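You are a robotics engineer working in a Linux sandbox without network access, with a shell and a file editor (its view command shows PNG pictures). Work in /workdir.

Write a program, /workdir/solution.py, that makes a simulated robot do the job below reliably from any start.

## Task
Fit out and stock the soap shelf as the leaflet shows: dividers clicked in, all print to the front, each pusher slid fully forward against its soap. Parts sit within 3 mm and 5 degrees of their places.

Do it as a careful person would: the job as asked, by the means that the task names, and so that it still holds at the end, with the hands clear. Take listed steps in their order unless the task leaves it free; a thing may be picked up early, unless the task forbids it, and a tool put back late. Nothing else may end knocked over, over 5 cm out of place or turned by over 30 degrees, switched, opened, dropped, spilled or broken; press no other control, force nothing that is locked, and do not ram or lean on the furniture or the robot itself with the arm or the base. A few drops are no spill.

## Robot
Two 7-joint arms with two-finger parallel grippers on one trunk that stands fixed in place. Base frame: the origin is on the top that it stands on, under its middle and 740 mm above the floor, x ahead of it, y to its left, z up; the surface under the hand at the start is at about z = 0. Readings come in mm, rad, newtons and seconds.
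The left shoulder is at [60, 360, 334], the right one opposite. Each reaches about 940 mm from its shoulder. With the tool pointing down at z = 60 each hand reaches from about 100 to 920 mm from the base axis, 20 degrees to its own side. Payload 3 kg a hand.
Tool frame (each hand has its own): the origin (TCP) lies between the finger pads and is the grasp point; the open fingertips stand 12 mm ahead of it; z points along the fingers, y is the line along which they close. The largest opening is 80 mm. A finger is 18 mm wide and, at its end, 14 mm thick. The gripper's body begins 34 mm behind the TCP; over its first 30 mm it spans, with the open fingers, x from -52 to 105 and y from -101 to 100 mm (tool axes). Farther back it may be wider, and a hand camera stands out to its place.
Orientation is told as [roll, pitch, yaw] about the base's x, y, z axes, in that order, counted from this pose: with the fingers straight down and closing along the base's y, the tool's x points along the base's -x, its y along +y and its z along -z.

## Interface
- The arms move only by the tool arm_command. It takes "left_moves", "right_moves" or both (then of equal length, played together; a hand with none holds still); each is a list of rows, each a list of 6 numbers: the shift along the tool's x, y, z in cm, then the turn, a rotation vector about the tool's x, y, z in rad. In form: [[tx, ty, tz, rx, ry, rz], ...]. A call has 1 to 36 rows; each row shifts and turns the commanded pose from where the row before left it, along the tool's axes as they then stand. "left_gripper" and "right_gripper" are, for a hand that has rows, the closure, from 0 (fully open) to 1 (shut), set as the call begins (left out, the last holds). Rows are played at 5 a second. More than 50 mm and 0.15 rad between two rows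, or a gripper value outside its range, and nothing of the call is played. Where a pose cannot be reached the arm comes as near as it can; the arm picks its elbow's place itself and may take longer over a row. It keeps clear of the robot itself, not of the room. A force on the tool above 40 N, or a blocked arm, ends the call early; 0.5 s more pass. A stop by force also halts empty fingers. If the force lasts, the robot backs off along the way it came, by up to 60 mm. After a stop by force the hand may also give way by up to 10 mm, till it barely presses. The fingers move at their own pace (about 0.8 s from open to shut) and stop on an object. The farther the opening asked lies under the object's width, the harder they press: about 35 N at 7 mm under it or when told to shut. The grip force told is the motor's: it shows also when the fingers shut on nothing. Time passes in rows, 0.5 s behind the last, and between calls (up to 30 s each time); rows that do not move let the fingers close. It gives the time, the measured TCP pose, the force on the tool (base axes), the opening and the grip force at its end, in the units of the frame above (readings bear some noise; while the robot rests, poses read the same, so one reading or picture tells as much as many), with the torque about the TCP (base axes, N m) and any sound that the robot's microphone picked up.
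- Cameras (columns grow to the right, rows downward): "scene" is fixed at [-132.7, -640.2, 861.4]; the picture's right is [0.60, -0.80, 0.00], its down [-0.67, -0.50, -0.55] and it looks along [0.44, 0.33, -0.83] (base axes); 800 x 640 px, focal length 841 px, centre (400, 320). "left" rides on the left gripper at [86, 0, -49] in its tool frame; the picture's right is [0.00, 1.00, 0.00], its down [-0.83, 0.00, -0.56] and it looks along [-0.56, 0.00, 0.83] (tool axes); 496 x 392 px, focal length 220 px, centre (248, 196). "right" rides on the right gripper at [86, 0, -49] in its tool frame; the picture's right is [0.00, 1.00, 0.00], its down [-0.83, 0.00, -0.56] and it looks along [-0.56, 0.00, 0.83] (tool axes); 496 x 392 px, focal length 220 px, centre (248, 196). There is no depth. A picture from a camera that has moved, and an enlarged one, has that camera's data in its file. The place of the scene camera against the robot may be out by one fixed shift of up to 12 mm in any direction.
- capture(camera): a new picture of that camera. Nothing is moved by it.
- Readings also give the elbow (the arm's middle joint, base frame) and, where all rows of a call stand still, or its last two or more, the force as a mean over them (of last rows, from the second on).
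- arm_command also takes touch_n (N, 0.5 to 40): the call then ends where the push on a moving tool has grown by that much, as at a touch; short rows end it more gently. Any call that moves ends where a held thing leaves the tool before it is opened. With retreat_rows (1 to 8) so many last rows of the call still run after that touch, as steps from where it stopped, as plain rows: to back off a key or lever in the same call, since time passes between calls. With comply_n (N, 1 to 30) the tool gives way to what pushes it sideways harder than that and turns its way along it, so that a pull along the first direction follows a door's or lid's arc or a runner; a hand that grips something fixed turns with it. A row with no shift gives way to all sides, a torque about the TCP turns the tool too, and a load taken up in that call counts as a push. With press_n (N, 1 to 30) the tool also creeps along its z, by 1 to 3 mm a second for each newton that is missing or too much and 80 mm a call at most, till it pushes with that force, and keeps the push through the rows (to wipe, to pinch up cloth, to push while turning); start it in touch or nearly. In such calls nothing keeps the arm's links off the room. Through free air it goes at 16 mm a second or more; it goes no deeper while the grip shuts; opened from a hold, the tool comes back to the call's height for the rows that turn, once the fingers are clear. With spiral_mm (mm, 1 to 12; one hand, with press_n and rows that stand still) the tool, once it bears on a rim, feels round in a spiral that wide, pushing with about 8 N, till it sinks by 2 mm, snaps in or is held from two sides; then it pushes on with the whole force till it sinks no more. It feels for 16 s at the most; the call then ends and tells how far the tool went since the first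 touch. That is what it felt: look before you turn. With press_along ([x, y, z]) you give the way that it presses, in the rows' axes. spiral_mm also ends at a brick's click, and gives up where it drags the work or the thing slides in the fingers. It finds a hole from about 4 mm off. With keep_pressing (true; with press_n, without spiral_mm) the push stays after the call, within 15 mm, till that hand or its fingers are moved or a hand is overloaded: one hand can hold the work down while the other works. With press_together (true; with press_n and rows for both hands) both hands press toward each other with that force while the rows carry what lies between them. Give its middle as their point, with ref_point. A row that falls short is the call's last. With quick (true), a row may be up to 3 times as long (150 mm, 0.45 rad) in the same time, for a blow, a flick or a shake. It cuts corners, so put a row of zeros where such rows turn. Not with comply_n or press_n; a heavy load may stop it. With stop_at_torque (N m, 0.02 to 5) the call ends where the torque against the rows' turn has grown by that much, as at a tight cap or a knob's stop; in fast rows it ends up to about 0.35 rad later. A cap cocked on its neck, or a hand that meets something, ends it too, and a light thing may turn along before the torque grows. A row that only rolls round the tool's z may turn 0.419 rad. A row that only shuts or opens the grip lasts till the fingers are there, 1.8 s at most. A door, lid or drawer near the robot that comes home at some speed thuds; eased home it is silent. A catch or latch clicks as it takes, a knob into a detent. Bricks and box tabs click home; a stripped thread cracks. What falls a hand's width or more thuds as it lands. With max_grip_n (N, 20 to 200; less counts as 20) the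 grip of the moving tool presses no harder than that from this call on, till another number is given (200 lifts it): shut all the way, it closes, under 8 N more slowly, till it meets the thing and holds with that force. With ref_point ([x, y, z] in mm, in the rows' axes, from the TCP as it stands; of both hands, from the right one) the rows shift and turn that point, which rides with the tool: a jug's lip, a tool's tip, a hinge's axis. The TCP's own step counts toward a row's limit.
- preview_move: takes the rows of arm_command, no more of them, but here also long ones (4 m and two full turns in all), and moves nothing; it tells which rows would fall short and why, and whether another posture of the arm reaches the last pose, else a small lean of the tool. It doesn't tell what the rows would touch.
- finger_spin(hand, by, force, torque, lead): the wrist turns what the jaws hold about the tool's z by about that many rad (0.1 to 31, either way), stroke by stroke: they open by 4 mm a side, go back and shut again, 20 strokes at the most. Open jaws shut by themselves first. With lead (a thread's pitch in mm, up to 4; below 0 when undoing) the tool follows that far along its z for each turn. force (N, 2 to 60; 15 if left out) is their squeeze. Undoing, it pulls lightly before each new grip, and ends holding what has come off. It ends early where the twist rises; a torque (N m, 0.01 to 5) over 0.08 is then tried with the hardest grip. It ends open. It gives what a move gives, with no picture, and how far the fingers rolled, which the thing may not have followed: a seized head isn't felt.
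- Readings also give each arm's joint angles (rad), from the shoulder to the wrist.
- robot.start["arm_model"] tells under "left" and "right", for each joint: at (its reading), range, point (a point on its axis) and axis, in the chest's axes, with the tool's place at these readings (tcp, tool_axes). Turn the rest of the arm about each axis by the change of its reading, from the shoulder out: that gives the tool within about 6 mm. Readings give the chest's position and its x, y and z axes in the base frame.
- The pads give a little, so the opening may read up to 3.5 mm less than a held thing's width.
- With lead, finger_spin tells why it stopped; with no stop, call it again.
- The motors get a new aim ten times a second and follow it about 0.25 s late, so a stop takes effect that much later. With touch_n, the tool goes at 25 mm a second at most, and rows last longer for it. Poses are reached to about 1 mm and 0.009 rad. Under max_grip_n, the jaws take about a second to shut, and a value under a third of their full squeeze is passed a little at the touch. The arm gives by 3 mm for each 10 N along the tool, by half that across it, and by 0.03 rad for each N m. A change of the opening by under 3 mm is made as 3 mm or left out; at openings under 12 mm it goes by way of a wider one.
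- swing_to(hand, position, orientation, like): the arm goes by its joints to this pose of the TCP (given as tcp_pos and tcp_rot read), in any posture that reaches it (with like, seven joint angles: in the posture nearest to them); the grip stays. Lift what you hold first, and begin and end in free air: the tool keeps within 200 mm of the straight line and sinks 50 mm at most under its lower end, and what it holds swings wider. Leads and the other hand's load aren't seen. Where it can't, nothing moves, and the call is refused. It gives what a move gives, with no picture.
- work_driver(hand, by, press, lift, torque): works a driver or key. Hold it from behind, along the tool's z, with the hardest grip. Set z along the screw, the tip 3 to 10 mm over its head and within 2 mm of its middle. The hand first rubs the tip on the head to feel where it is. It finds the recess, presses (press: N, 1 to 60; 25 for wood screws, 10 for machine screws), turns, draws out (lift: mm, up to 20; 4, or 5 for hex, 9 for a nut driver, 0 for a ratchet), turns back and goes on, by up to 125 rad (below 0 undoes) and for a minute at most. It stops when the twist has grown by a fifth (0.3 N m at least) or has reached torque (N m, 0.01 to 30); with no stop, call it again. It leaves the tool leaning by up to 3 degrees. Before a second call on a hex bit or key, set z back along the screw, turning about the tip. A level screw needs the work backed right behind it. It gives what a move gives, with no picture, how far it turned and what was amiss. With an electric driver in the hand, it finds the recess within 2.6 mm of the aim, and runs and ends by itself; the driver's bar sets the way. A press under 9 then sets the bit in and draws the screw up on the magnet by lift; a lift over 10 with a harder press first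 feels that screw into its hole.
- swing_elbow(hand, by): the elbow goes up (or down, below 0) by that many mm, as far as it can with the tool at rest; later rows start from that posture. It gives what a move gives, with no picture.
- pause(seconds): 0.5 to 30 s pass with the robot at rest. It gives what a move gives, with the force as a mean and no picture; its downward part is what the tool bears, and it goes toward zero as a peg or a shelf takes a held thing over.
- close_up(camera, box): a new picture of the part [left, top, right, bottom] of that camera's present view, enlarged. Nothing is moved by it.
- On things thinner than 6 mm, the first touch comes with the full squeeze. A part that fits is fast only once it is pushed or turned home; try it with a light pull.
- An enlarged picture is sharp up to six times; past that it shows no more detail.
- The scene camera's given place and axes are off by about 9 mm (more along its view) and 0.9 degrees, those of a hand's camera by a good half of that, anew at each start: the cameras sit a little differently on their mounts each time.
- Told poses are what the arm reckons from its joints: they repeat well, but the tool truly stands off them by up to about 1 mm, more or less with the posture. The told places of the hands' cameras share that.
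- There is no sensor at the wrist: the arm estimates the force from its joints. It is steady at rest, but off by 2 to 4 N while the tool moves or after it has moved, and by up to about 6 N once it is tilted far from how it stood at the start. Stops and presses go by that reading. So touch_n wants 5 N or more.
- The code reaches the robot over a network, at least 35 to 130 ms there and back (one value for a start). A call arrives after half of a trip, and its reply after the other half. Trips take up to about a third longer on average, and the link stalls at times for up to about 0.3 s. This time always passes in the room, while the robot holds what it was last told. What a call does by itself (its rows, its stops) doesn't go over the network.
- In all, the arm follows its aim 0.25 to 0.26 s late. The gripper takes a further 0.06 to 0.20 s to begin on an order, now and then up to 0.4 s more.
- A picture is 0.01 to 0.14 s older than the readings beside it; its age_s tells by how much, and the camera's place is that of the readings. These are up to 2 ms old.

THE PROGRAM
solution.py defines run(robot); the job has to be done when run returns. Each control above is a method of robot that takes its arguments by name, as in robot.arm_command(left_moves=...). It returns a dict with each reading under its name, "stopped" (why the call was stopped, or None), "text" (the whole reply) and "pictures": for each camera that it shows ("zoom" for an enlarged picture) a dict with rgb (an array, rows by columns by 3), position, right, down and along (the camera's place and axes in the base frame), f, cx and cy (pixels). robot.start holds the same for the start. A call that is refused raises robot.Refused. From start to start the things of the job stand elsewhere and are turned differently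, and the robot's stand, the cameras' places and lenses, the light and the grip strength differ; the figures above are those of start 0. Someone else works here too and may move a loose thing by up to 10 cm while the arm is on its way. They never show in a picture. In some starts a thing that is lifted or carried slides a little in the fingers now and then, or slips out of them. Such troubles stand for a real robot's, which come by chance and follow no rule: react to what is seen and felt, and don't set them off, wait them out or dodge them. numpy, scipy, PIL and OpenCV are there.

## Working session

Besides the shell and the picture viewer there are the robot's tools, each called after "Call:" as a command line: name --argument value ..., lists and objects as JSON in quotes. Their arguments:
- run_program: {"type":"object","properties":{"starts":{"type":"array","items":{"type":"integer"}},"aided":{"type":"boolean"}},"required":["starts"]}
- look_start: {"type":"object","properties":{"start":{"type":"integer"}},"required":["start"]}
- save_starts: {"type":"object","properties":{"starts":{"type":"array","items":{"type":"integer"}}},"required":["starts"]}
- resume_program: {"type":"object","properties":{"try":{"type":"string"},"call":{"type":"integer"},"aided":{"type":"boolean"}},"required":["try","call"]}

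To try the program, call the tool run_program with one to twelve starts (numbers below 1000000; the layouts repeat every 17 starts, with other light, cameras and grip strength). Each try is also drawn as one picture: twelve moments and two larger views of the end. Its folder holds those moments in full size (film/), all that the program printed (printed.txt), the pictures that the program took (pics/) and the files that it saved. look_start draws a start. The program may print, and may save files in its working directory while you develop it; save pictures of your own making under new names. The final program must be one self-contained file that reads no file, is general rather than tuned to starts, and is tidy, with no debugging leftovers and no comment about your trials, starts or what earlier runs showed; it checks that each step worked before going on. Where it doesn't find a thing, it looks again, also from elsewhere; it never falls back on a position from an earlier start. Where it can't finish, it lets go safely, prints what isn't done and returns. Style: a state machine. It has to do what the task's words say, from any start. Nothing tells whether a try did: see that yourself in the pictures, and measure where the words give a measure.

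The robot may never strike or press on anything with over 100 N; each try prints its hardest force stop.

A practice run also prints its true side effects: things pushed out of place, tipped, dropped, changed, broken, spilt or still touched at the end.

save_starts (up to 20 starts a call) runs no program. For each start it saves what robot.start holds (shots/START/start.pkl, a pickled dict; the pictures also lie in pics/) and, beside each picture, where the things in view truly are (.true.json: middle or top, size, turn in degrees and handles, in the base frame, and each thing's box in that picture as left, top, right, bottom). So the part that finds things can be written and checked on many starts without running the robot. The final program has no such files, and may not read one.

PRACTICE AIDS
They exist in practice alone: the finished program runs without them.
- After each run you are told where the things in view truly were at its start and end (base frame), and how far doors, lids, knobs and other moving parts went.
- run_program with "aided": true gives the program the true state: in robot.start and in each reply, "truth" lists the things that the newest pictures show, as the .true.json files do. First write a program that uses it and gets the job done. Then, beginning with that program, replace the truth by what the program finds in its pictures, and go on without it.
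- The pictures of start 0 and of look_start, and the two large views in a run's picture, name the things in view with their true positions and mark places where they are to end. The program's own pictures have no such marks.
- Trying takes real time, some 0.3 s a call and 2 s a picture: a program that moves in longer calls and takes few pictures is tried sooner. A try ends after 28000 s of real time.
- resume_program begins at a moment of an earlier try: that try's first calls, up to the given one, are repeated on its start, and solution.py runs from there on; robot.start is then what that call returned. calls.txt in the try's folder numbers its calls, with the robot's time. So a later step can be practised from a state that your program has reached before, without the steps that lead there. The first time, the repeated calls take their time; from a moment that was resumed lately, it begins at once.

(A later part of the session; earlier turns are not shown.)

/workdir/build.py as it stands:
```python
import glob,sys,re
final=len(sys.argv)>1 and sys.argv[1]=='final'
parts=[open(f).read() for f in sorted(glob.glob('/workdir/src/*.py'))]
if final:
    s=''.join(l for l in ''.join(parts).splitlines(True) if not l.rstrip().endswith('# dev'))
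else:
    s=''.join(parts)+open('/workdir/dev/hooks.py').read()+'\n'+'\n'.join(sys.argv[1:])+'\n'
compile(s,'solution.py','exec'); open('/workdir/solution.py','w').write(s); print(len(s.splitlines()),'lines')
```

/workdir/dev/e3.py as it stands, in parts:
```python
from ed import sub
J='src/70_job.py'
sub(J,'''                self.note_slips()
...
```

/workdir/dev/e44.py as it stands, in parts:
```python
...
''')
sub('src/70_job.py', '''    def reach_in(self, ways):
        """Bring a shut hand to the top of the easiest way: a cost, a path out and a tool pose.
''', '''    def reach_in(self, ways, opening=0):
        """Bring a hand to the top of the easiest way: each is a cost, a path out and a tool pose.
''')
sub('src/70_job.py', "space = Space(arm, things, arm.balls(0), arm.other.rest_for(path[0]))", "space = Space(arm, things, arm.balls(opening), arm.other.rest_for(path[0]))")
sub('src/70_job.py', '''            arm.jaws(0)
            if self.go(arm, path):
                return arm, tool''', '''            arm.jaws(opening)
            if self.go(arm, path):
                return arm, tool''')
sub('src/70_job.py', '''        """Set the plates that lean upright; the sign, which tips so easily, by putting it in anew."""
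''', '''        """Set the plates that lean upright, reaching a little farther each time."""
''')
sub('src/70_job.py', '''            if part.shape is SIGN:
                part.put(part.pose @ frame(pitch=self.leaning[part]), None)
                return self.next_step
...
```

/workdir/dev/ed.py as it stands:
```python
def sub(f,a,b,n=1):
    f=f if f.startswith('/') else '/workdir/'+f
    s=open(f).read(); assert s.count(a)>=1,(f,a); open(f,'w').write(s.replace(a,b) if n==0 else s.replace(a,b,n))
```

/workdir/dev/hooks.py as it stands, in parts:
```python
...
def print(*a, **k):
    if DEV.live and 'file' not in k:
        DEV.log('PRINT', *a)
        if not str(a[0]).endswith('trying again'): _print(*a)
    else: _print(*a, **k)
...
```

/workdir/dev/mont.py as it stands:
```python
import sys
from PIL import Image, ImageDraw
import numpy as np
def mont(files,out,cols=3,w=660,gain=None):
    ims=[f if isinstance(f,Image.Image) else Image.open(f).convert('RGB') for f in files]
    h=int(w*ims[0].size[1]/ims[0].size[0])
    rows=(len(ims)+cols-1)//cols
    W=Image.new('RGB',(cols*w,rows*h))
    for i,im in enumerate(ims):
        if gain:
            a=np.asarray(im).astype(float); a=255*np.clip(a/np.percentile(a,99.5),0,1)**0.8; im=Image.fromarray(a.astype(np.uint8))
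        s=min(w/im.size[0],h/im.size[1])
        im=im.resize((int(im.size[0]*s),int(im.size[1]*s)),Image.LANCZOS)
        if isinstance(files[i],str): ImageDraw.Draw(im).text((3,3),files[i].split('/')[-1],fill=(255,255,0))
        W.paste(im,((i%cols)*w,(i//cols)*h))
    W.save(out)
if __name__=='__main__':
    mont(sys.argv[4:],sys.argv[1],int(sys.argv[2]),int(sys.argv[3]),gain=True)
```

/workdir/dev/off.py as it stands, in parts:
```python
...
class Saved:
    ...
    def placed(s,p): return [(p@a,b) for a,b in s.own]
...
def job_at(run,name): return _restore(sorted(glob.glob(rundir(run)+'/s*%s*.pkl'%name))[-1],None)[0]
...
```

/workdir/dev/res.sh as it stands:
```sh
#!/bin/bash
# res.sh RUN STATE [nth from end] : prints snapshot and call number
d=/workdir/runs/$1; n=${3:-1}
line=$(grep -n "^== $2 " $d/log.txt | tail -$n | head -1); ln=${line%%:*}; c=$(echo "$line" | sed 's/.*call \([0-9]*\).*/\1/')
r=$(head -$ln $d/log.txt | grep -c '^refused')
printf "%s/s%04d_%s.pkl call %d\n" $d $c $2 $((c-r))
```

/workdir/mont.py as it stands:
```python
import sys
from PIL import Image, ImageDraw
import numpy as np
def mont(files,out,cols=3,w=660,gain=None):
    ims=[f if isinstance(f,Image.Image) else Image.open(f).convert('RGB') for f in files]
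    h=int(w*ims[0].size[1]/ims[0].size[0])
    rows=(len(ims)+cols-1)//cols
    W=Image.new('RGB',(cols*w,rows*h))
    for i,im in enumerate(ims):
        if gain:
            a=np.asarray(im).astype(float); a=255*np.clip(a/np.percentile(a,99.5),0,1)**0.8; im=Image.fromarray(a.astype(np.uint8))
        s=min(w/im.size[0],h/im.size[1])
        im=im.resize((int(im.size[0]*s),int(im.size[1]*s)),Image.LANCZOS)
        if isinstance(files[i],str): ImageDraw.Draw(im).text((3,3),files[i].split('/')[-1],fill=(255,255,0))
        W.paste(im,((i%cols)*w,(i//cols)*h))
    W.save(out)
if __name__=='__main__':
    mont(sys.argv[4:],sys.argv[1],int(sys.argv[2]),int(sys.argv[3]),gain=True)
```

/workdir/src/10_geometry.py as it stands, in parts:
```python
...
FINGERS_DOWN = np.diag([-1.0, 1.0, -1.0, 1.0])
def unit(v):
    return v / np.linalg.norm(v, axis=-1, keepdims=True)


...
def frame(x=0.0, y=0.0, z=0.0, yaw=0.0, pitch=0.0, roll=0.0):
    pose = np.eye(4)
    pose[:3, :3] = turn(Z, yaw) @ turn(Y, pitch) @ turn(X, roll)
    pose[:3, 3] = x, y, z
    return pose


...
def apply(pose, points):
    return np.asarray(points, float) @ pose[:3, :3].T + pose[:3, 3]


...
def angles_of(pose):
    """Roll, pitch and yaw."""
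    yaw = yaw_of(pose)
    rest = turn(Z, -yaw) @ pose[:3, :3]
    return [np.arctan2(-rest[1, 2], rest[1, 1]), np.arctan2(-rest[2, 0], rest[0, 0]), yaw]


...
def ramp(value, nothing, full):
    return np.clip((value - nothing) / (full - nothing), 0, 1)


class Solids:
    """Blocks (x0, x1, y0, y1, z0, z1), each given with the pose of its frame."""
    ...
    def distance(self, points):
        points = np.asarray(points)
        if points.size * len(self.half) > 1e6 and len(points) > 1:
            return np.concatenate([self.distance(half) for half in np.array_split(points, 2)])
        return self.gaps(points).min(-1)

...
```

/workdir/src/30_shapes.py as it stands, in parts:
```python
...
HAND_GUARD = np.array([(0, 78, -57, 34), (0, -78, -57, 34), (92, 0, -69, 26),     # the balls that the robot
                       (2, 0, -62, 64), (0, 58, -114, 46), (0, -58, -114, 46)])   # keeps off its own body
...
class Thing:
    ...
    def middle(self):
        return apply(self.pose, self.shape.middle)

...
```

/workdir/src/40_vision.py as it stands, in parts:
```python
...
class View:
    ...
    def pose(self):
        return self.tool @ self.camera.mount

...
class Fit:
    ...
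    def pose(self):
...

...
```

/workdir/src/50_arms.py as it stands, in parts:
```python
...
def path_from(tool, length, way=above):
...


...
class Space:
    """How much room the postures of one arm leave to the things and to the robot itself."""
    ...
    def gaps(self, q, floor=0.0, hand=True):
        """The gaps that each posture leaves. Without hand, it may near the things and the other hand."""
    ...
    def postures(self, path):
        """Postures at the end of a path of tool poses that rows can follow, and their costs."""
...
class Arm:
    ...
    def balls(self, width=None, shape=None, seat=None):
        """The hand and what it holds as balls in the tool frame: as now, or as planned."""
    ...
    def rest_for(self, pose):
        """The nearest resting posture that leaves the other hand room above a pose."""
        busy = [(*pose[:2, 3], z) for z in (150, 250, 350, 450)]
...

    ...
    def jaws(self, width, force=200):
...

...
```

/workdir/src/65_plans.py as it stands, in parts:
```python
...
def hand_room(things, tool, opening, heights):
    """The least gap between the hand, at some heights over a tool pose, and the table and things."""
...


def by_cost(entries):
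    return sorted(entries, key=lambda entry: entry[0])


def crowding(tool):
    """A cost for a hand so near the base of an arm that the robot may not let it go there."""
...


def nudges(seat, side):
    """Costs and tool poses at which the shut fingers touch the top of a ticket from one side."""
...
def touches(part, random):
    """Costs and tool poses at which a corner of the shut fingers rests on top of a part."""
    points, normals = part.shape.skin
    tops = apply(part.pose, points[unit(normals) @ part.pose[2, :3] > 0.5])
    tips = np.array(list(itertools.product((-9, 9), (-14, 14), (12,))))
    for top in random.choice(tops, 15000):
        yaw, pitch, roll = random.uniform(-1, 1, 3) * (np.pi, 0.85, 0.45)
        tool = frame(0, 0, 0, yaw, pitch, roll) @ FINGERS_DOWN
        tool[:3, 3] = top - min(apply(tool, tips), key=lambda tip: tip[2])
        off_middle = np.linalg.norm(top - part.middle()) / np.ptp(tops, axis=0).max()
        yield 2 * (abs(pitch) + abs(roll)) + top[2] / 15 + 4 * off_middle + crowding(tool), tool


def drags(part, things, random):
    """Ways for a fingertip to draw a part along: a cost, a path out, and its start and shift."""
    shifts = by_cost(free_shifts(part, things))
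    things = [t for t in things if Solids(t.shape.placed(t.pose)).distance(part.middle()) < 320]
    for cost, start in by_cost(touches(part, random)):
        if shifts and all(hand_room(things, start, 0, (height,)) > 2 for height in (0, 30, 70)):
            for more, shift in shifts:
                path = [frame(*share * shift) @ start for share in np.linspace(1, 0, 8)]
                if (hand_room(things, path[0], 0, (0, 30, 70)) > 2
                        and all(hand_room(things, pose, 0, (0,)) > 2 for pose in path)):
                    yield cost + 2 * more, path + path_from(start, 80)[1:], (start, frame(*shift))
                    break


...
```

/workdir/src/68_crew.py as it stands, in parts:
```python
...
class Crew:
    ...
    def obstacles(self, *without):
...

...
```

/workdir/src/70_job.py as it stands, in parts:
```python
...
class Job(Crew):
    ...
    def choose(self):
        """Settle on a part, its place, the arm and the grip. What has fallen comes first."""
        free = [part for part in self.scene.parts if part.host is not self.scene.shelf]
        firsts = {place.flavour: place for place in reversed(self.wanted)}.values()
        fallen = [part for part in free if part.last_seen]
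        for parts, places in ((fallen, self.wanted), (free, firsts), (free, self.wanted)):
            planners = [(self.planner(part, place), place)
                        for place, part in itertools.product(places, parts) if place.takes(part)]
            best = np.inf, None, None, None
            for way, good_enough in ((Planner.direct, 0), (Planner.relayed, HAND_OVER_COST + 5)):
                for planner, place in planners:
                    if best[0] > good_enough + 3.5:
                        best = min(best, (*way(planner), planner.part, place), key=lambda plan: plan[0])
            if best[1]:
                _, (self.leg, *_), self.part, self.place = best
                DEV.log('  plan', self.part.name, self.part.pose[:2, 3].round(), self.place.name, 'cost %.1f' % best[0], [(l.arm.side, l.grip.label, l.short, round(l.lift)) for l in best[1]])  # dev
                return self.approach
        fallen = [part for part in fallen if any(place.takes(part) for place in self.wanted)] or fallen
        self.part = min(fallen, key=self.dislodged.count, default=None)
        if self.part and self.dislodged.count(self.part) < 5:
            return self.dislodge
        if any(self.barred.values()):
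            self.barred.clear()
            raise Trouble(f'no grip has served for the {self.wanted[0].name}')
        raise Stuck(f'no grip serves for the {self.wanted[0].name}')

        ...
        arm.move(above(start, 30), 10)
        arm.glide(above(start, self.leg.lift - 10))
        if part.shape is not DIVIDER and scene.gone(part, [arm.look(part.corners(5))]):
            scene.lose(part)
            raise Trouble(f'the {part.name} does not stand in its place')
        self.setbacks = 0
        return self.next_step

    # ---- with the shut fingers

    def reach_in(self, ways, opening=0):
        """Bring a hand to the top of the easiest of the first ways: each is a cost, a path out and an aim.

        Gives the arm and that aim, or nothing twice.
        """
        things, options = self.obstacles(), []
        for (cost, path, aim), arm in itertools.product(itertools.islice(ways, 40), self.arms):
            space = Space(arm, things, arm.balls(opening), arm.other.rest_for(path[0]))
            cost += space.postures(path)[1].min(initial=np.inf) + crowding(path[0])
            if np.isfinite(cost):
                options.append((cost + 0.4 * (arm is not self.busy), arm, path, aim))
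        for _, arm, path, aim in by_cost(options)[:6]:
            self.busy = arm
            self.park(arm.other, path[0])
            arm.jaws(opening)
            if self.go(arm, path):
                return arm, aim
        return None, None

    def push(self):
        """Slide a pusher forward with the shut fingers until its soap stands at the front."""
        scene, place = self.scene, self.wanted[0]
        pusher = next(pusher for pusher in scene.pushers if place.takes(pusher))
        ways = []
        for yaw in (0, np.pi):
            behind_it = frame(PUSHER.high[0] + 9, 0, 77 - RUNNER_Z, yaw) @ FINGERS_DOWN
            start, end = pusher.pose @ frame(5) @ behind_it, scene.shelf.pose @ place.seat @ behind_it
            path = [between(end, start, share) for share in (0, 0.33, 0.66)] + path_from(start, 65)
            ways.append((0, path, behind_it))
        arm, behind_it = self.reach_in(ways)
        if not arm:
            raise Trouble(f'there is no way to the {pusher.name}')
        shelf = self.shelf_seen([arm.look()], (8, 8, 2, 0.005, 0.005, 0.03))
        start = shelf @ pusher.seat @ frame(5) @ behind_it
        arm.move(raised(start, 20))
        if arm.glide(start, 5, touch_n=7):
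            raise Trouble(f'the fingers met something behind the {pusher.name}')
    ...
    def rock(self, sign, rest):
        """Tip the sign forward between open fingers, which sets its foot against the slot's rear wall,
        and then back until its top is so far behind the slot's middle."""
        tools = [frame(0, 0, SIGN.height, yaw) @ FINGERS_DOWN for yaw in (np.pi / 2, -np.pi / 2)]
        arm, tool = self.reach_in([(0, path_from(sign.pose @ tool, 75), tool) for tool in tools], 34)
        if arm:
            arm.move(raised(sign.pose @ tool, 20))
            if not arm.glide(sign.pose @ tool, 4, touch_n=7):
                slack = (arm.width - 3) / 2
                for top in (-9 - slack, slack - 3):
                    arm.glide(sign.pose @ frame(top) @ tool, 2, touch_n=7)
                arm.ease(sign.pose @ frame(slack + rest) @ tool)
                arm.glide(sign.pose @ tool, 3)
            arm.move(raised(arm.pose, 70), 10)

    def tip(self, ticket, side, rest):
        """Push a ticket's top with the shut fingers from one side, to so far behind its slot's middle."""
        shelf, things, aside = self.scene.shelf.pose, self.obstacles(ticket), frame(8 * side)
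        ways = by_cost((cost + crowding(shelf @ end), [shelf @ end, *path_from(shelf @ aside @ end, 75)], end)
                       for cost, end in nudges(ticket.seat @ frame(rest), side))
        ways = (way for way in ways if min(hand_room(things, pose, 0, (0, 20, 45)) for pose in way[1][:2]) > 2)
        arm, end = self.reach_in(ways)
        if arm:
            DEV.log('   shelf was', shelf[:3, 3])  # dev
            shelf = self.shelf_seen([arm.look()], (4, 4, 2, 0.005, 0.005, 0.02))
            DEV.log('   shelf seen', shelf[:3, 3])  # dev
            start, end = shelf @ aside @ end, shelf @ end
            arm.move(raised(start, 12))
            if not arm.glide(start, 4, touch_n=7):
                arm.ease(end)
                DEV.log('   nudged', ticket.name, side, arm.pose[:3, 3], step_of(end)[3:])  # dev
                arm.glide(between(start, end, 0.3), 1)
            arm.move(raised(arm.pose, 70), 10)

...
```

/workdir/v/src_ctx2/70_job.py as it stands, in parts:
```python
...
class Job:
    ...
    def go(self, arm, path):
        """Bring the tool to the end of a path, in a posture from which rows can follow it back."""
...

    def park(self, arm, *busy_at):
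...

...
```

```bash
cd /workdir; cat src/20_chain.py; grep -n "def hand_shape" -B3 -A32 src/30_shapes.py
```

```text
# -------------------------------------------------------------------------------- kinematics

def angle_about(axis, a, b):
    return np.arctan2(np.cross(a, b) @ axis, (a * b).sum(-1) - (a @ axis) * (b @ axis))


def two_turns(outer, inner, a, b, branch):
    """Angles about two crossing axes that carry the vectors a to b; NaN where there are none."""
    c = outer @ inner
    p, q = b @ outer, a @ inner
    u, v = (p - c * q) / (1 - c * c), (q - c * p) / (1 - c * c)
    w2 = ((a * a).sum(-1) - u * u - v * v - 2 * u * v * c) / (1 - c * c)
    w = branch * np.sqrt(np.where(w2 >= 0, w2, np.nan))
    middle = u[:, None] * outer + v[:, None] * inner + w[:, None] * np.cross(outer, inner)
    return angle_about(outer, middle, b), angle_about(inner, a, middle)


class Chain:
    """One arm's joints, and its links as a set of balls. Works on many postures at once."""

    def __init__(self, start, side):
        model = start['arm_model'][side]
        chest = np.array(start['chest axes'], float).T
        origin = np.array(start['chest position'], float)
        self.at = np.array(model['at'])
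        self.low, self.high = np.array(model['range']).T
        self.point = np.array(model['point']) @ chest.T + origin
        self.axis = unit(np.array(model['axis']) @ chest.T)
        self.tool = np.eye(4)
        self.tool[:3, :3] = orthonormal(chest @ np.array(model['tool_axes']).T)
        self.tool[:3, 3] = chest @ model['tcp'] + origin
        self.shoulder = self.point[1]
        s, e, w, f = self.point[[1, 3, 4, 6]]
        a = self.axis * np.sign(self.axis[0] @ Z)      # the left arm is the right one's mirror image
        balls = [(0, s - 72 * a[1], 58), (0, s - 40 * a[1] - 75 * Z, 58),
                 (1, s + 72 * a[1], 58), (1, s + 40 * a[1] + 75 * a[2], 58),
                 (1, s + 160 * a[2], 58), (2, s + 240 * a[2], 60),
                 (2, e + 55 * a[3], 62), (3, e - 55 * a[3], 62), (3, w - 300 * a[4], 60),
                 (4, w - 230 * a[4], 56), (4, w - 160 * a[4] + 55 * a[5], 48),
                 (4, w - 85 * a[4] + 85 * a[5], 42), (4, w + 80 * a[5], 52), (4, w, 52),
                 (5, f - 140 * a[6], 50), (5, f - 90 * a[6], 47), (6, f - 38 * a[6], 47)]
        self.ball_link = np.array([b[0] for b in balls])
        self.ball_centre = np.array([b[1] for b in balls])
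        self.ball_radius = np.array([b[2] for b in balls], float)

    def links(self, q):
        """How each link has moved since the model's posture: rotations and shifts."""
        rot, shift = np.tile(np.eye(3), (len(q), 1, 1)), np.zeros((len(q), 3))
        rots, shifts = [], []
        for j in range(7):
            joint = turn(self.axis[j], q[:, j] - self.at[j])
            shift = shift + times(rot, self.point[j] - joint @ self.point[j])
            rot = rot @ joint
            rots.append(rot)
            shifts.append(shift)
        return np.stack(rots, 1), np.stack(shifts, 1)

    def tool_pose(self, q):
        rot, shift = self.links(q[None])
        pose = np.eye(4)
        pose[:3, :3], pose[:3, 3] = rot[0, 6], shift[0, 6]
        return pose @ self.tool

    def balls(self, q, on_tool):
        """Centres and radii of the arm's balls, followed by those given in the tool frame."""
        rot, shift = self.links(q)
        link = np.r_[self.ball_link, np.full(len(on_tool), 6)]
        centre = np.r_[self.ball_centre, apply(self.tool, on_tool[:, :3])]
        return times(rot[:, link], centre) + shift[:, link], np.r_[self.ball_radius, on_tool[:, 3]]

    def solve(self, pose, count=120):
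        """All postures that reach a pose, for so many angles of the last joint."""
        s, e, w, k = self.point[1], self.point[3], self.point[4], self.axis
        last = np.linspace(self.low[6], self.high[6], count) - self.at[6]
        moved = pose @ inverse(self.tool)
        undo = turn(k[6], -last)
        rot = moved[:3, :3] @ undo
        shift = apply(moved, self.point[6] - undo @ self.point[6])
        fore, upper = w - e, s - e
        cos = fore @ fore + upper @ upper - ((rot @ w + shift - s) ** 2).sum(1)
        cos /= 2 * np.linalg.norm(fore) * np.linalg.norm(upper)
        t4 = angle_about(k[3], fore, upper) - np.arccos(np.where(abs(cos) <= 1, cos, np.nan))
        elbow = turn(k[3], t4)
        found = []
        for wrist, shoulder in itertools.product((1, -1), repeat=2):
            t5, t6 = two_turns(k[4], k[5], times(rot.swapaxes(1, 2), s - shift) - w,
                               times(elbow.swapaxes(1, 2), upper) - fore, wrist)
            arm = rot @ (elbow @ turn(k[4], t5) @ turn(k[5], t6)).swapaxes(1, 2)
            t1, t2 = two_turns(k[0], k[1], np.tile(k[2], (count, 1)), arm @ k[2], shoulder)
            rest = (turn(k[0], t1) @ turn(k[1], t2)).swapaxes(1, 2) @ arm
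            t3 = angle_about(k[2], k[3], rest @ k[3])
            found.append(np.column_stack([t1, t2, t3, t4, t5, t6, last]) + self.at)
        q = np.concatenate(found)
        q = q[np.isfinite(q).all(1)]
        middle = (self.low + self.high) / 2
        q = (q - middle + np.pi) % (2 * np.pi) - np.pi + middle
        return q[self.slack(q).min(1) > 0]

    def slack(self, q):
        return np.minimum(q - self.low, self.high - q)

    def follow(self, q, pose):
        """The postures that rows lead to from q, by the least motion, and which of them arrive."""
        for _ in range(6):
            rot, shift = self.links(q)
            tip = rot[:, 6] @ self.tool[:3, 3] + shift[:, 6]
            off = pose[:3, :3] @ (rot[:, 6] @ self.tool[:3, :3]).swapaxes(1, 2)
            error = np.c_[(pose[:3, 3] - tip) / 1000, (off - off.swapaxes(1, 2))[:, (2, 0, 1), (1, 2, 0)] / 2]
            if abs(error).max() < 2e-4:
                break
            axes = times(rot, self.axis)
            levers = tip[:, None] - times(rot, self.point) - shift
            jac = np.concatenate([np.cross(axes, levers) / 1000, axes], 2)
            square = jac.swapaxes(1, 2) @ jac + 1e-5 * np.eye(6)
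            q = q + (jac @ np.linalg.solve(square, error[..., None]))[..., 0]
        return q, abs(error).max(1) < 1e-3

161-
162-
163-@functools.lru_cache(maxsize=200)
164:def hand_shape(width, camera=True):
165-    blocks = [(-21, 21, -101, 101, -58, -34), (-32, 32, -101, 101, -100, -58),
166-              (-52, -28, -17, 17, -86, -44)]
167-    if camera:
168-        blocks += [(75, 111, -24, 24, -88, -47.5), (30, 76, -14, 14, -88, -62)]
169-    for side in (1, -1):
170-        blocks.append((-9, 9, *sorted(side * (width / 2 + np.array([0, 14]))), -12, 12))
171-        blocks.append((-12, 12, *sorted(side * (width / 2 + np.array([3, 26]))), -34, -12))
172-    return Shape(blocks, spacing=50.0)
173-
174-
175-def hand_balls(width):
176-    balls = [(0, y, -66, 32) for y in (-72, -36, 0, 36, 72)]
177-    balls += [(91, 0, -67, 31), (52, 0, -75, 22), (-36, 0, -66, 24)]
178-    for side in (1, -1):
179-        balls += [(0, side * (width / 2 + 7), 1, 13), (0, side * (width / 2 + 14), -22, 16),
180-                  (0, side * 60, -130, 30)]
181-    return np.array(balls, float)
182-
183-
184-class Thing:
185-    """Something with a shape. It sits on the table, or in a host: a holder, the shelf or a hand."""
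186-
187-    def __init__(self, name, shape, seat, host=None, flavour=None):
188-        self.name, self.shape, self.flavour = name, shape, flavour
189-        self.seat, self.host = seat, host
190-        self.flips = shape.flips()     # the turns by which its pose may still be mistaken
191-        self.last_seen = []            # where it was before it went missing
192-
193-    @property
194-    def pose(self):
195-        return self.seat if self.host is None else self.host.pose @ self.seat
196-
```

```bash
cd /workdir/dev; cat > t140.py <<'E'
from off import *
from off import _restore
job=job_at('065_start463','0946_dislodge')
part=job.part
print(part.middle(), angles_of(part.pose))
t=time.time()
ways=list(itertools.islice(drags(part, job.obstacles(part), np.random.default_rng(1)),120))
print(len(ways),time.time()-t)
things=job.obstacles()
rows=[]
for k,(cost,path,aim) in enumerate(ways):
    for arm in job.arms:
        space=Space(arm,things,arm.balls(0),arm.other.rest_for(path[0]))
        q,c=space.postures(path)
        if len(c):
            start=aim[0]
            x,y,z=apply(start,HAND_GUARD[:,:3]).T
            fb=(np.linalg.norm([x-65.4,abs(y)-352.6,np.maximum(z-125,0)],axis=0)-90-HAND_GUARD[:,3]).min()
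            qq=q[c.argmin()]
            cen,rad=arm.chain.balls(qq[None],np.zeros((0,4)))
            x,y,z=cen[0,4:].T
            fl=(np.linalg.norm([x-65.4,abs(y)-352.6,np.maximum(z-125,0)],axis=0)-90-rad[4:]).min()
            rows.append((cost+c.min(),k,arm.side,round(cost,1),round(c.min(),1),round(fb),round(fl),round(space.gaps(qq[None]).min()),np.round(angles_of(start@FINGERS_DOWN),2),aim[1][:2,3].round(),start[:3,3].round()))
rows.sort(key=lambda r:r[0])
for r in rows[:30]: print(r[1:])
print(len(rows))
E
python3 t140.py
```

```text
[ 158.14 -268.55    1.5 ] [np.float64(-0.2882680593140728), np.float64(-1.5707960762065023), np.float64(0.2933496103553013)]
8 31.056496143341064
(0, 'left', np.float64(17.8), np.float64(2.3), -23, 66, 25, array([-0.44,  0.1 ,  0.24]), array([-50.,  87.]), array([ 157., -268.,   21.]))
(4, 'left', np.float64(20.5), np.float64(2.2), -12, 72, 23, array([-0.44,  0.09,  0.22]), array([-40.,  69.]), array([ 152., -259.,   21.]))
(1, 'left', np.float64(21.2), np.float64(2.5), -19, 60, 16, array([-0.31,  0.05,  0.1 ]), array([-31., 116.]), array([ 156., -265.,   19.]))
(6, 'left', np.float64(22.7), np.float64(2.6), -15, 71, 17, array([-0.44,  0.04,  0.21]), array([-21.,  77.]), array([ 147., -254.,   20.]))
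(7, 'left', np.float64(22.7), np.float64(2.6), -14, 75, 19, array([-0.43, -0.04,  0.13]), array([-26.,  97.]), array([ 158., -252.,   20.]))
(1, 'right', np.float64(21.2), np.float64(4.5), -19, 60, 16, array([-0.31,  0.05,  0.1 ]), array([-31., 116.]), array([ 156., -265.,   19.]))
(3, 'left', np.float64(25.2), np.float64(1.6), -21, 50, 16, array([0.05, 0.28, 0.14]), array([ 0., 60.]), array([ 137., -242.,   18.]))
(5, 'left', np.float64(25.6), np.float64(1.8), -20, 50, 13, array([0.05, 0.2 , 0.18]), array([ 0., 60.]), array([ 135., -233.,   17.]))
(2, 'left', np.float64(25.1), np.float64(3.1), -27, 36, 4, array([0.17, 0.16, 0.16]), array([ 0., 60.]), array([ 145., -239.,   18.]))
(3, 'right', np.float64(25.2), np.float64(3.8), -21, 50, 16, array([0.05, 0.28, 0.14]), array([ 0., 60.]), array([ 137., -242.,   18.]))
(5, 'right', np.float64(25.6), np.float64(4.6), -20, 50, 13, array([0.05, 0.2 , 0.18]), array([ 0., 60.]), array([ 135., -233.,   17.]))
11
```

```bash
cd /workdir/dev; cat > t141.py <<'E'
from off import *
job=job_at('065_start463','0946_dislodge')
part=job.part
things=job.obstacles(part)
things = [t for t in things if Solids(t.shape.placed(t.pose)).distance(part.middle()) < 320]
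random=np.random.default_rng(0)
points, normals = part.shape.skin
tops = apply(part.pose, points[unit(normals) @ part.pose[2, :3] > 0.5])
def guard(tool):
    x,y,z=apply(tool,HAND_GUARD[:,:3]).T
    return (np.linalg.norm([x-65.4,abs(y)-352.6,np.maximum(z-125,0)],axis=0)-90-HAND_GUARD[:,3]).min()
for w in (0,40,78):
    tips = np.array(list(itertools.product((-9, 9), (-14-w/2, 14+w/2), (12,))))
    out=[];t=time.time();n=0
    for top in random.choice(tops, 30000):
        yaw, pitch, roll = random.uniform(-1, 1, 3) * (np.pi, 0.85, 0.45)
        tool = frame(0, 0, 0, yaw, pitch, roll) @ FINGERS_DOWN
        tool[:3, 3] = top - min(apply(tool, tips), key=lambda tip: tip[2])
        g=guard(tool)
        if g>-8:
            n+=1
            if all(hand_room(things, tool, w, (h,)) > 2 for h in (0, 30, 70)): out.append((round(g),np.round([yaw,pitch,roll],2),top.round()))
    out.sort(key=lambda o:-o[0])
    print(w,n,len(out),round(time.time()-t),out[:6])
E
python3 t141.py
```

```text
0 3311 0 10 []
40 3533 2 10 [(-2, array([0.27, 0.35, 0.04]), array([ 144., -250.,    3.])), (-4, array([0.26, 0.26, 0.12]), array([ 149., -245.,    3.]))]
78 4464 26 12 [(7, array([0.2 , 0.18, 0.04]), array([ 163., -250.,    3.])), (5, array([0.05, 0.47, 0.01]), array([ 144., -250.,    3.])), (3, array([0.11, 0.41, 0.03]), array([ 144., -250.,    3.])), (3, array([0.36, 0.04, 0.05]), array([ 172., -245.,    3.])), (3, array([0.12, 0.43, 0.1 ]), array([ 149., -254.,    3.])), (3, array([0.37, 0.31, 0.16]), array([ 149., -245.,    3.]))]
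```

```bash
cd /workdir/dev && python3 - <<'E'
from ed import sub
sub('src/65_plans.py', '''    """Costs and tool poses at which a corner of the shut fingers rests on top of a part."""
    points, normals = part.shape.skin
    tops = apply(part.pose, points[unit(normals) @ part.pose[2, :3] > 0.5])
    tips = np.array(list(itertools.product((-9, 9), (-14, 14), (12,))))
    for top in random.choice(tops, 15000):
        yaw, pitch, roll = random.uniform(-1, 1, 3) * (np.pi, 0.85, 0.45)
        tool = frame(0, 0, 0, yaw, pitch, roll) @ FINGERS_DOWN
        tool[:3, 3] = top - min(apply(tool, tips), key=lambda tip: tip[2])
        off_middle = np.linalg.norm(top - part.middle()) / np.ptp(tops, axis=0).max()
        yield 2 * (abs(pitch) + abs(roll)) + top[2] / 15 + 4 * off_middle + crowding(tool), tool
''', '''    """Costs, tool poses and openings at which a corner of a finger rests on top of a part.

    An open hand reaches farther to the side than a shut one.
    """
    points, normals = part.shape.skin
    tops = apply(part.pose, points[unit(normals) @ part.pose[2, :3] > 0.5])
    for opening, most_roll in ((0, 0.45), (78, 0.25)):
        tips = np.array(list(itertools.product((-9, 9), (-14 - opening / 2, 14 + opening / 2), (12,))))
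        for top in random.choice(tops, 15000):
            yaw, pitch, roll = random.uniform(-1, 1, 3) * (np.pi, 0.85, most_roll)
            tool = frame(0, 0, 0, yaw, pitch, roll) @ FINGERS_DOWN
            tool[:3, 3] = top - min(apply(tool, tips), key=lambda tip: tip[2])
            off_middle = np.linalg.norm(top - part.middle()) / np.ptp(tops, axis=0).max()
            cost = 2 * (abs(pitch) + abs(roll)) + top[2] / 15 + 4 * off_middle + crowding(tool)
            yield cost + (opening > 0) * (1.5 + 2 * ramp(abs(roll), 0.06, 0)), tool, opening
''')
sub('src/65_plans.py', '''    """Ways for a fingertip to draw a part along: a cost, a path out, and its start and shift."""''',
 '''    """Ways for a fingertip to draw a part along. The aim of each is its start and its shift."""''')
sub('src/65_plans.py', '''    for cost, start in by_cost(touches(part, random)):
        if shifts and all(hand_room(things, start, 0, (height,)) > 2 for height in (0, 30, 70)):
            for more, shift in shifts:
                path = [frame(*share * shift) @ start for share in np.linspace(1, 0, 8)]
                if (hand_room(things, path[0], 0, (0, 30, 70)) > 2
                        and all(hand_room(things, pose, 0, (0,)) > 2 for pose in path)):
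                    yield cost + 2 * more, path + path_from(start, 80)[1:], (start, frame(*shift))
                    break
''', '''    for cost, start, opening in by_cost(touches(part, random)):
        if shifts and all(hand_room(things, start, opening, (height,)) > 2 for height in (0, 30, 70)):
            for more, shift in shifts:
                path = [frame(*share * shift) @ start for share in np.linspace(1, 0, 8)]
                if (crowding(path[0]) <= crowding(start) and hand_room(things, path[0], opening, (0, 30, 70)) > 2
                        and all(hand_room(things, pose, opening, (0,)) > 2 for pose in path)):
                    yield Way(cost + 2 * more, path + path_from(start, 80)[1:], opening, (start, frame(*shift)))
                    break
''')
sub('src/65_plans.py', '''def by_cost(entries):''', '''Way = collections.namedtuple('Way', 'cost path opening aim')     # an empty hand's path out from its work


def by_cost(entries):''')
sub('src/70_job.py', '''    def reach_in(self, ways, opening=0):
        """Bring a hand to the top of the easiest of the first ways: each is a cost, a path out and an aim.

        Gives the arm and that aim, or nothing twice.
        """
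        things, options = self.obstacles(), []
        for (cost, path, aim), arm in itertools.product(itertools.islice(ways, 40), self.arms):
            space = Space(arm, things, arm.balls(opening), arm.other.rest_for(path[0]))
            cost += space.postures(path)[1].min(initial=np.inf) + crowding(path[0])
            if np.isfinite(cost):
                options.append((cost + 0.4 * (arm is not self.busy), arm, path, aim))
        for _, arm, path, aim in by_cost(options)[:6]:
            self.busy = arm
            self.park(arm.other, path[0])
            arm.jaws(opening)
            if self.go(arm, path):
                return arm, aim
        return None, None
''', '''    def reach_in(self, ways):
        """Bring a hand to the top of the easiest of the first ways. Gives the arm and the aim, or nothing twice."""
        things, options = self.obstacles(), []
        for way, arm in itertools.product(itertools.islice(ways, 40), self.arms):
            space = Space(arm, things, arm.balls(way.opening), arm.other.rest_for(way.path[0]))
            cost = way.cost + space.postures(way.path)[1].min(initial=np.inf) + crowding(way.path[0])
            if np.isfinite(cost):
                options.append((cost + 0.4 * (arm is not self.busy), arm, way))
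        for _, arm, way in by_cost(options)[:6]:
            self.busy = arm
            self.park(arm.other, way.path[0])
            arm.jaws(way.opening)
            if self.go(arm, way.path):
                return arm, way.aim
        return None, None
''')
sub('src/70_job.py', 'ways.append((0, path, behind_it))', 'ways.append(Way(0, path, 0, behind_it))')
sub('src/70_job.py', "self.reach_in([(0, path_from(sign.pose @ tool, 75), tool) for tool in tools], 34)", "self.reach_in(Way(0, path_from(sign.pose @ tool, 75), 34, tool) for tool in tools)")
sub('src/70_job.py', '''        ways = by_cost((cost + crowding(shelf @ end), [shelf @ end, *path_from(shelf @ aside @ end, 75)], end)
                       for cost, end in nudges(ticket.seat @ frame(rest), side))
        ways = (way for way in ways if min(hand_room(things, pose, 0, (0, 20, 45)) for pose in way[1][:2]) > 2)
''', '''        ways = by_cost(Way(cost + crowding(shelf @ end), [shelf @ end, *path_from(shelf @ aside @ end, 75)], 0, end)
                       for cost, end in nudges(ticket.seat @ frame(rest), side))
        ways = (way for way in ways if min(hand_room(things, pose, 0, (0, 20, 45)) for pose in way.path[:2]) > 2)
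''')
sub('src/70_job.py', "        if any(self.barred.values()):\n", "        if any(self.barred.values()) and self.setbacks < 10:\n")
sub('src/70_job.py', "    # ---- with the shut fingers", "    # ---- with an empty hand")
E
cd /workdir/dev; sed -i 's/for k,(cost,path,aim) in enumerate(ways):/for k,(cost,path,op,aim) in enumerate(ways):/; s/arm.balls(0),arm.other/arm.balls(op),arm.other/; s/k,arm.side,round/k,op,arm.side,round/; s/,120))/,40))/' t140.py; python3 t140.py | sed 's/np.float64//g; s/array//g' | head -16; cd ..; dev/res.sh 065_start463 dislodge 5
```

```text
[ 158.14 -268.55    1.5 ] [(-0.2882680593140728), (-1.5707960762065023), (0.2933496103553013)]
40 44.48730206489563
(1, 78, 'left', (16.4), (1.0), 6, 73, 21, ([0.01, 0.16, 0.38]), ([-30.,  52.]), ([ 127., -198.,   17.]))
(2, 78, 'left', (16.6), (1.0), 11, 89, 27, ([0.02, 0.45, 0.42]), ([-30.,  52.]), ([ 120., -203.,   19.]))
(0, 78, 'left', (16.5), (1.2), 5, 82, 30, ([0.03, 0.28, 0.13]), ([-16.,  58.]), ([ 147., -203.,   18.]))
(5, 78, 'left', (17.8), (0.6), 1, 65, 26, ([0.17, 0.23, 0.28]), ([-21.,  77.]), ([ 136., -203.,   25.]))
(0, 78, 'right', (16.5), (2.5), 5, 82, 30, ([0.03, 0.28, 0.13]), ([-16.,  58.]), ([ 147., -203.,   18.]))
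(12, 0, 'left', (17.8), (2.3), -23, 66, 25, ([-0.44,  0.1 ,  0.24]), ([-50.,  87.]), ([ 157., -268.,   21.]))
(4, 78, 'left', (18.3), (1.9), 3, 78, 26, ([-0.08, -0.5 , -1.86]), ([-30.,  52.]), ([  94., -230.,   21.]))
(5, 78, 'right', (17.8), (2.5), 1, 66, 26, ([0.17, 0.23, 0.28]), ([-21.,  77.]), ([ 136., -203.,   25.]))
(1, 78, 'right', (16.4), (4.2), 6, 73, 31, ([0.01, 0.16, 0.38]), ([-30.,  52.]), ([ 127., -198.,   17.]))
(6, 78, 'left', (20.1), (0.6), 0, 69, 25, ([0.09, 0.19, 0.31]), ([-16.,  58.]), ([ 127., -197.,   21.]))
(9, 78, 'left', (20.1), (0.7), -1, 78, 25, ([0.02, 0.11, 0.05]), ([-31., 116.]), ([ 148., -193.,   17.]))
(7, 78, 'left', (20.4), (0.7), 0, 69, 24, ([0.08, 0.14, 0.24]), ([-16.,  58.]), ([ 135., -196.,   20.]))
(11, 78, 'left', (20.3), (0.9), -4, 65, 23, ([0.14, 0.2 , 0.13]), ([-36., 135.]), ([ 146., -205.,   24.]))
(8, 78, 'left', (20.5), (0.9), -3, 61, 23, ([0.11, 0.14, 0.25]), ([-21.,  77.]), ([ 139., -206.,   22.]))
/workdir/runs/065_start463/s0946_dislodge.pkl call 942
```

```bash
cd /workdir; python3 build.py "DEV.opts=dict(resume='/workdir/runs/065_start463/s0946_dislodge.pkl')"
```

```text
2942 lines
```

Call:
resume_program --try "065_start463" --call 942 --aided true

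```text
start 463: the program ran to its end; ended at 2442 s after 493 calls; force stops 1, the hardest at 40 N; side effects: none; picture: runs/066_start463/film.png
truly, at the start (base frame, mm): front stop middle [273.0, -568.0, 27.0], turned -94.0 degrees; rose soap ticket middle [193.0, -563.0, 21.0], turned -94.0 degrees; rose soap box middle [94.0, -22.0, 44.0], turned -69.0 degrees; rose soap box middle [448.0, -151.0, 44.0], turned 131.0 degrees; front stop middle [313.0, -571.0, 27.0], turned -94.0 degrees; lemon soap ticket middle [233.0, -566.0, 21.0], turned -94.0 degrees; lemon soap box middle [282.0, 248.0, 44.0], turned 13.0 degrees; front stop middle [353.0, -574.0, 27.0], turned -94.0 degrees; ocean soap ticket middle [153.0, -560.0, 21.0], turned -94.0 degrees; ocean soap box middle [410.0, 244.0, 44.0], turned 101.0 degrees; offer sign middle [423.0, 81.0, 82.0], turned -97.0 degrees; divider middle [343.0, -366.0, 30.0], turned -99.0 degrees; divider middle [338.0, -401.0, 30.0], turned -99.0 degrees; divider middle [332.0, -437.0, 30.0], turned -99.0 degrees; divider middle [327.0, -472.0, 30.0], turned -99.0 degrees; leaflet middle [600.0, -186.0, 133.0], turned -93.0 degrees
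truly, at the end (base frame, mm): front stop middle [222.0, -200.0, 35.0], turned -90.0 degrees; rose soap ticket middle [184.0, -135.0, 29.0], turned -90.0 degrees; rose soap box middle [276.0, -134.0, 60.0], turned -90.0 degrees; rose soap box middle [244.0, -134.0, 60.0], turned -90.0 degrees; front stop middle [224.0, -266.0, 35.0], turned -90.0 degrees; lemon soap ticket middle [184.0, -200.0, 29.0], turned -90.0 degrees; lemon soap box middle [244.0, -200.0, 60.0], turned -90.0 degrees; lemon soap box middle [276.0, -199.0, 60.0], turned -90.0 degrees; front stop middle [222.0, -134.0, 35.0], turned -90.0 degrees; ocean soap ticket middle [183.0, -266.0, 29.0], turned -90.0 degrees; ocean soap box middle [277.0, -267.0, 60.0], turned -90.0 degrees; ocean soap box middle [244.0, -266.0, 60.0], turned -90.0 degrees; offer sign middle [384.0, -199.0, 90.0], turned -90.0 degrees; divider middle [300.0, -101.0, 38.0], turned -90.0 degrees; divider middle [300.0, -299.0, 38.0], turned -90.0 degrees; divider middle [300.0, -233.0, 38.0], turned -90.0 degrees
truly, parts that move: left pusher slides from 0 (shut) to 118 (open) mm: -0 at the start, -0 to 58 on the way, 58 at the end; middle pusher slides from 0 (shut) to 118 (open) mm: -0 at the start, -0 to 58 on the way, 58 at the end; right pusher slides from 0 (shut) to 118 (open) mm: -0 at the start, -0 to 58 on the way, 58 at the end
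The shelf is fitted out and stocked.
```

```bash
cd /workdir; python3 build.py; grep -a -n "TROUBLE\|drag\|touched \[\|FORCE\|force \|  plan" runs/066_start463/log.txt | cut -c1-230 | head -30; grep -a -n -i "force" runs/066_start463/calls.txt | head -3 | cut -c1-250
```

```text
2942 lines
4:   drag ocean ticket [ 158.14 -268.55    1.5 ] [-30.    51.96   0.  ] [np.float64(0.009271466119419475), np.float64(0.1564684064750988), np.float64(0.3798093766106987)]
7:   touched [ 0.45 -0.5  -1.24] [-0.3  0.6  1.6]
10:   dragged [-28.65  50.4   -2.14] [-0.3 -2.4  5.4]
56:  plan ocean ticket [ 146. -217.] ocean ticket cost 57.5 [('right', 'X/Y o2.6 l12 a-9', 0, 50), ('left', 'Z/Y o13 l0 a0', 0, 0), ('right', 'z/Y o13 l0 a0', 0, 0), ('left', 'Z/y o4 l0 a6', 5, 31)]
81:   drag ocean ticket [ 129.85 -217.79    1.5 ] [-40.    69.28   0.  ] [np.float64(-0.16890031040453263), np.float64(0.3401519308844281), np.float64(0.2628373918157281)]
84:   touched [ 0.16 -0.18 -1.27] [ 0.4 -0.1  3.4]
87:   dragged [-38.94  68.22  -2.37] [ 0.7 -2.   7.1]
139:  plan ocean ticket [ 109. -151.] ocean ticket cost 35.4 [('left', 'X/z o2.6 l0 a0', 0, 125), ('right', 'x/Y o13 l0 a9', 0, 0), ('left', 'Z/y o4 l0 a6', 5, 31)]
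152:TROUBLE the fingers did not close on the ocean ticket
198:  plan ocean ticket [ 109. -151.] ocean ticket cost 36.7 [('left', 'X/Z o2.6 l0 a-19', 0, 125), ('right', 'x/Y o13 l0 a9', 0, 0), ('left', 'Z/y o4 l0 a6', 5, 31)]
282:  plan lemon ticket [ 233. -565.] lemon ticket cost 17.7 [('right', 'Z/y o5 l0 a0', 0, 121), ('right', 'Z/y o5 l0 a0', 6, 31)]
319:  plan sign [421.  81.] sign cost 0.4 [('left', 'Z/X o21 l0 a0', 0, 121), ('left', 'Z/X o21 l0 a0', 0, 113)]
```

```bash
cd /workdir; grep -a -n -i "stopped\|40 N" runs/066_start463/log.txt | cut -c1-230 | head; sed -n 139,153p runs/066_start463/log.txt | cut -c1-200; sed -n 198,216p runs/066_start463/log.txt | cut -c1-200
```

```text
6:    glide l [ 127.2 -198.4   10.7] err [ 0.5 -0.5  4.8] [-9. -7. -3.] F [-0.  1.  2.] w 77.6 {'touch_n': 7} stopped in row 9 (left hand): TOUCH
83:    glide l [ 133.6 -220.5   13.4] err [ 0.2 -0.2  4.7] [-4.  1.  1.] F [ 0. -0.  3.] w 0.0 {'touch_n': 7} stopped in row 8 (left hand): TOUCH
155:    glide l [  93.  -150.4   11.9] err [0. 0. 0.] [0. 0. 0.] F [ 1. -1.  0.] w 47.6 {'touch_n': 7} stops so far: 1, the hardest at 40 N
156:    glide l [  92.9 -150.4   41.9] err [-0.4 -0.1 -0.5] [0. 0. 0.] F [ 0. -1. -1.] w 47.6  stops so far: 1, the hardest at 40 N
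157:    glide l [  92.5 -150.5  138.7] err [-0.2  0.2  0. ] [-0.  2.  2.] F [-1. -2. -1.] w 47.6  stops so far: 1, the hardest at 40 N
160:    swing r [ 179. -182.  320.] [ 0.25 -1.04  0.47  2.81  0.47  1.68 -2.01] dq 0.06  stops so far: 1, the hardest at 40 N
161:    swing r [ 218. -195.  303.] [-0.08 -1.19  0.6   2.87  0.67  1.66 -2.73] dq 0.08  stops so far: 1, the hardest at 40 N
188:    swing r [ 194. -169.  265.] [ 0.01 -0.54  0.93  2.6   0.23  1.71 -1.95] dq 0.06  stops so far: 1, the hardest at 40 N
189:    swing r [162. -80. 260.] [ 0.02  0.06  1.32  2.32 -0.17  1.82 -1.22] dq 0.06  stops so far: 1, the hardest at 40 N
190:    swing r [ 137. -106.  196.] [-0.74  1.4   1.81  2.79 -0.96  1.6   1.26] dq 0.05  stops so far: 1, the hardest at 40 N
  plan ocean ticket [ 109. -151.] ocean ticket cost 35.4 [('left', 'X/z o2.6 l0 a0', 0, 125), ('right', 'x/Y o13 l0 a9', 0, 0), ('left', 'Z/y o4 l0 a6', 5, 31)]
== approach  call 1075 t=1840 real=189
    swing r [ 347. -183.  242.] [ 1.71 -1.   -1.16  2.66 -0.78  1.35 -1.2 ] dq 0.06  
    swing r [ 471. -399.  299.] [ 1.23 -0.9  -1.16  2.41 -0.76  1.38 -0.4 ] dq 0.06  
    swing r [ 428. -667.  371.] [ 0.75 -0.8  -1.16  2.17 -0.73  1.42  0.4 ] dq 0.06  
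   fit 186 resting ocean ticket sup 1.00 n 218 d [ 1.48  1.45 -0.39] [-0.9 -0.1 -3.2]
   orient ocean ticket [nan nan] [np.int64(0), np.int64(1)]
== grasp  call 1084 t=1864 real=196
    glide l [  92.5 -150.4   29. ] err [ 0.5 -0.3  0.3] [-2.  2. -5.] F [ 0. -1.  1.] w 49.5  
   fit 187 resting ocean ticket sup 1.00 n 208 d [ 1.38  0.44 -0.42] [ 0.4 -0.1 -6.5]
    glide l [  92.9 -149.9   20. ] err [-0.3 -0.2 -0.8] [-2.  4.  4.] F [-1. -1.  0.] w 49.5  
    glide l [  92.9 -149.9    9.4] err [ 0.2 -0.5  2.4] [-0. -0.  4.] F [-1.  0.  6.] w 49.5 {'touch_n': 7} 
   closed 47.2 [ 1.1 -1.4  0.2] [-0.51  0.14  0.5  -0.    0.   -0.  ]
TROUBLE the fingers did not close on the ocean ticket
PRINT the fingers did not close on the ocean ticket; trying again
  plan ocean ticket [ 109. -151.] ocean ticket cost 36.7 [('left', 'X/Z o2.6 l0 a-19', 0, 125), ('right', 'x/Y o13 l0 a9', 0, 0), ('left', 'Z/y o4 l0 a6', 5, 31)]
== approach  call 1130 t=1932 real=231
    swing r [ 428. -667.  371.] [ 0.75 -0.8  -1.16  2.17 -0.73  1.42  0.4 ] dq 0.06  stops so far: 1, the hardest at 40 N
   fit 201 resting ocean ticket sup 1.00 n 218 d [1.18 0.57 0.31] [-0.4 -0.8  1.9]
   orient ocean ticket [nan nan] [np.int64(0), np.int64(1)]
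== grasp  call 1142 t=1960 real=240
    glide l [  90.9 -132.4   29. ] err [-0.1 -0.9  0.4] [5. 3. 1.] F [-1. -2. -0.] w 47.6  stops so far: 1, the hardest at 40 N
   fit 202 resting ocean ticket sup 0.89 n 218 d [ 1.44  0.23 -0.76] [-1.3 -0.7 14.8]
    glide l [  91.7 -132.1   20. ] err [-0.2  0.1 -0.6] [ 0. -3. -6.] F [-0. -1. -0.] w 47.6  stops so far: 1, the hardest at 40 N
    glide l [  91.7 -132.1    9.4] err [-0.2 -0.5  2.2] [ 0. -2.  2.] F [ 0. -1. -1.] w 47.6 {'touch_n': 7} stops so far: 1, the hardest at 40 N | stopped in row 7 (left hand): TOUCH
   closed 32.0 [ 0.1 -1.4 -0.9] [ 0.46  0.3   0.8   0.   -0.   -0.  ]
    glide l [  91.3 -132.6   41.6] err [-0.   0.3  0. ] [0. 0. 0.] F [-1. -0. -2.] w 32.0  stops so far: 1, the hardest at 40 N
    glide l [  91.3 -132.6  136.6] err [-0.1  0.7 -0.4] [0. 0. 2.] F [ 1. -1. -1.] w 32.0  stops so far: 1, the hardest at 40 N
== hold  call 1149 t=1973 real=246
   TRUE ocean ticket d [-0.1 -0.6  0.5] tilt 90 believed 90.1 
   fit 203 held ocean ticket sup 0.97 n 208 d [ 0.7   0.24 -0.13] [-0.7  2.   7.7]
   orient ocean ticket [nan nan] [np.int64(0), np.int64(1)]
== show  call 1150 t=1973 real=246
   meetings 47 [12.2, 7.9, 6.4, 8.1, 7.8, 10.9, 8.8, 9.1, 6.2, 7.7, 6.4, 8.4]
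```

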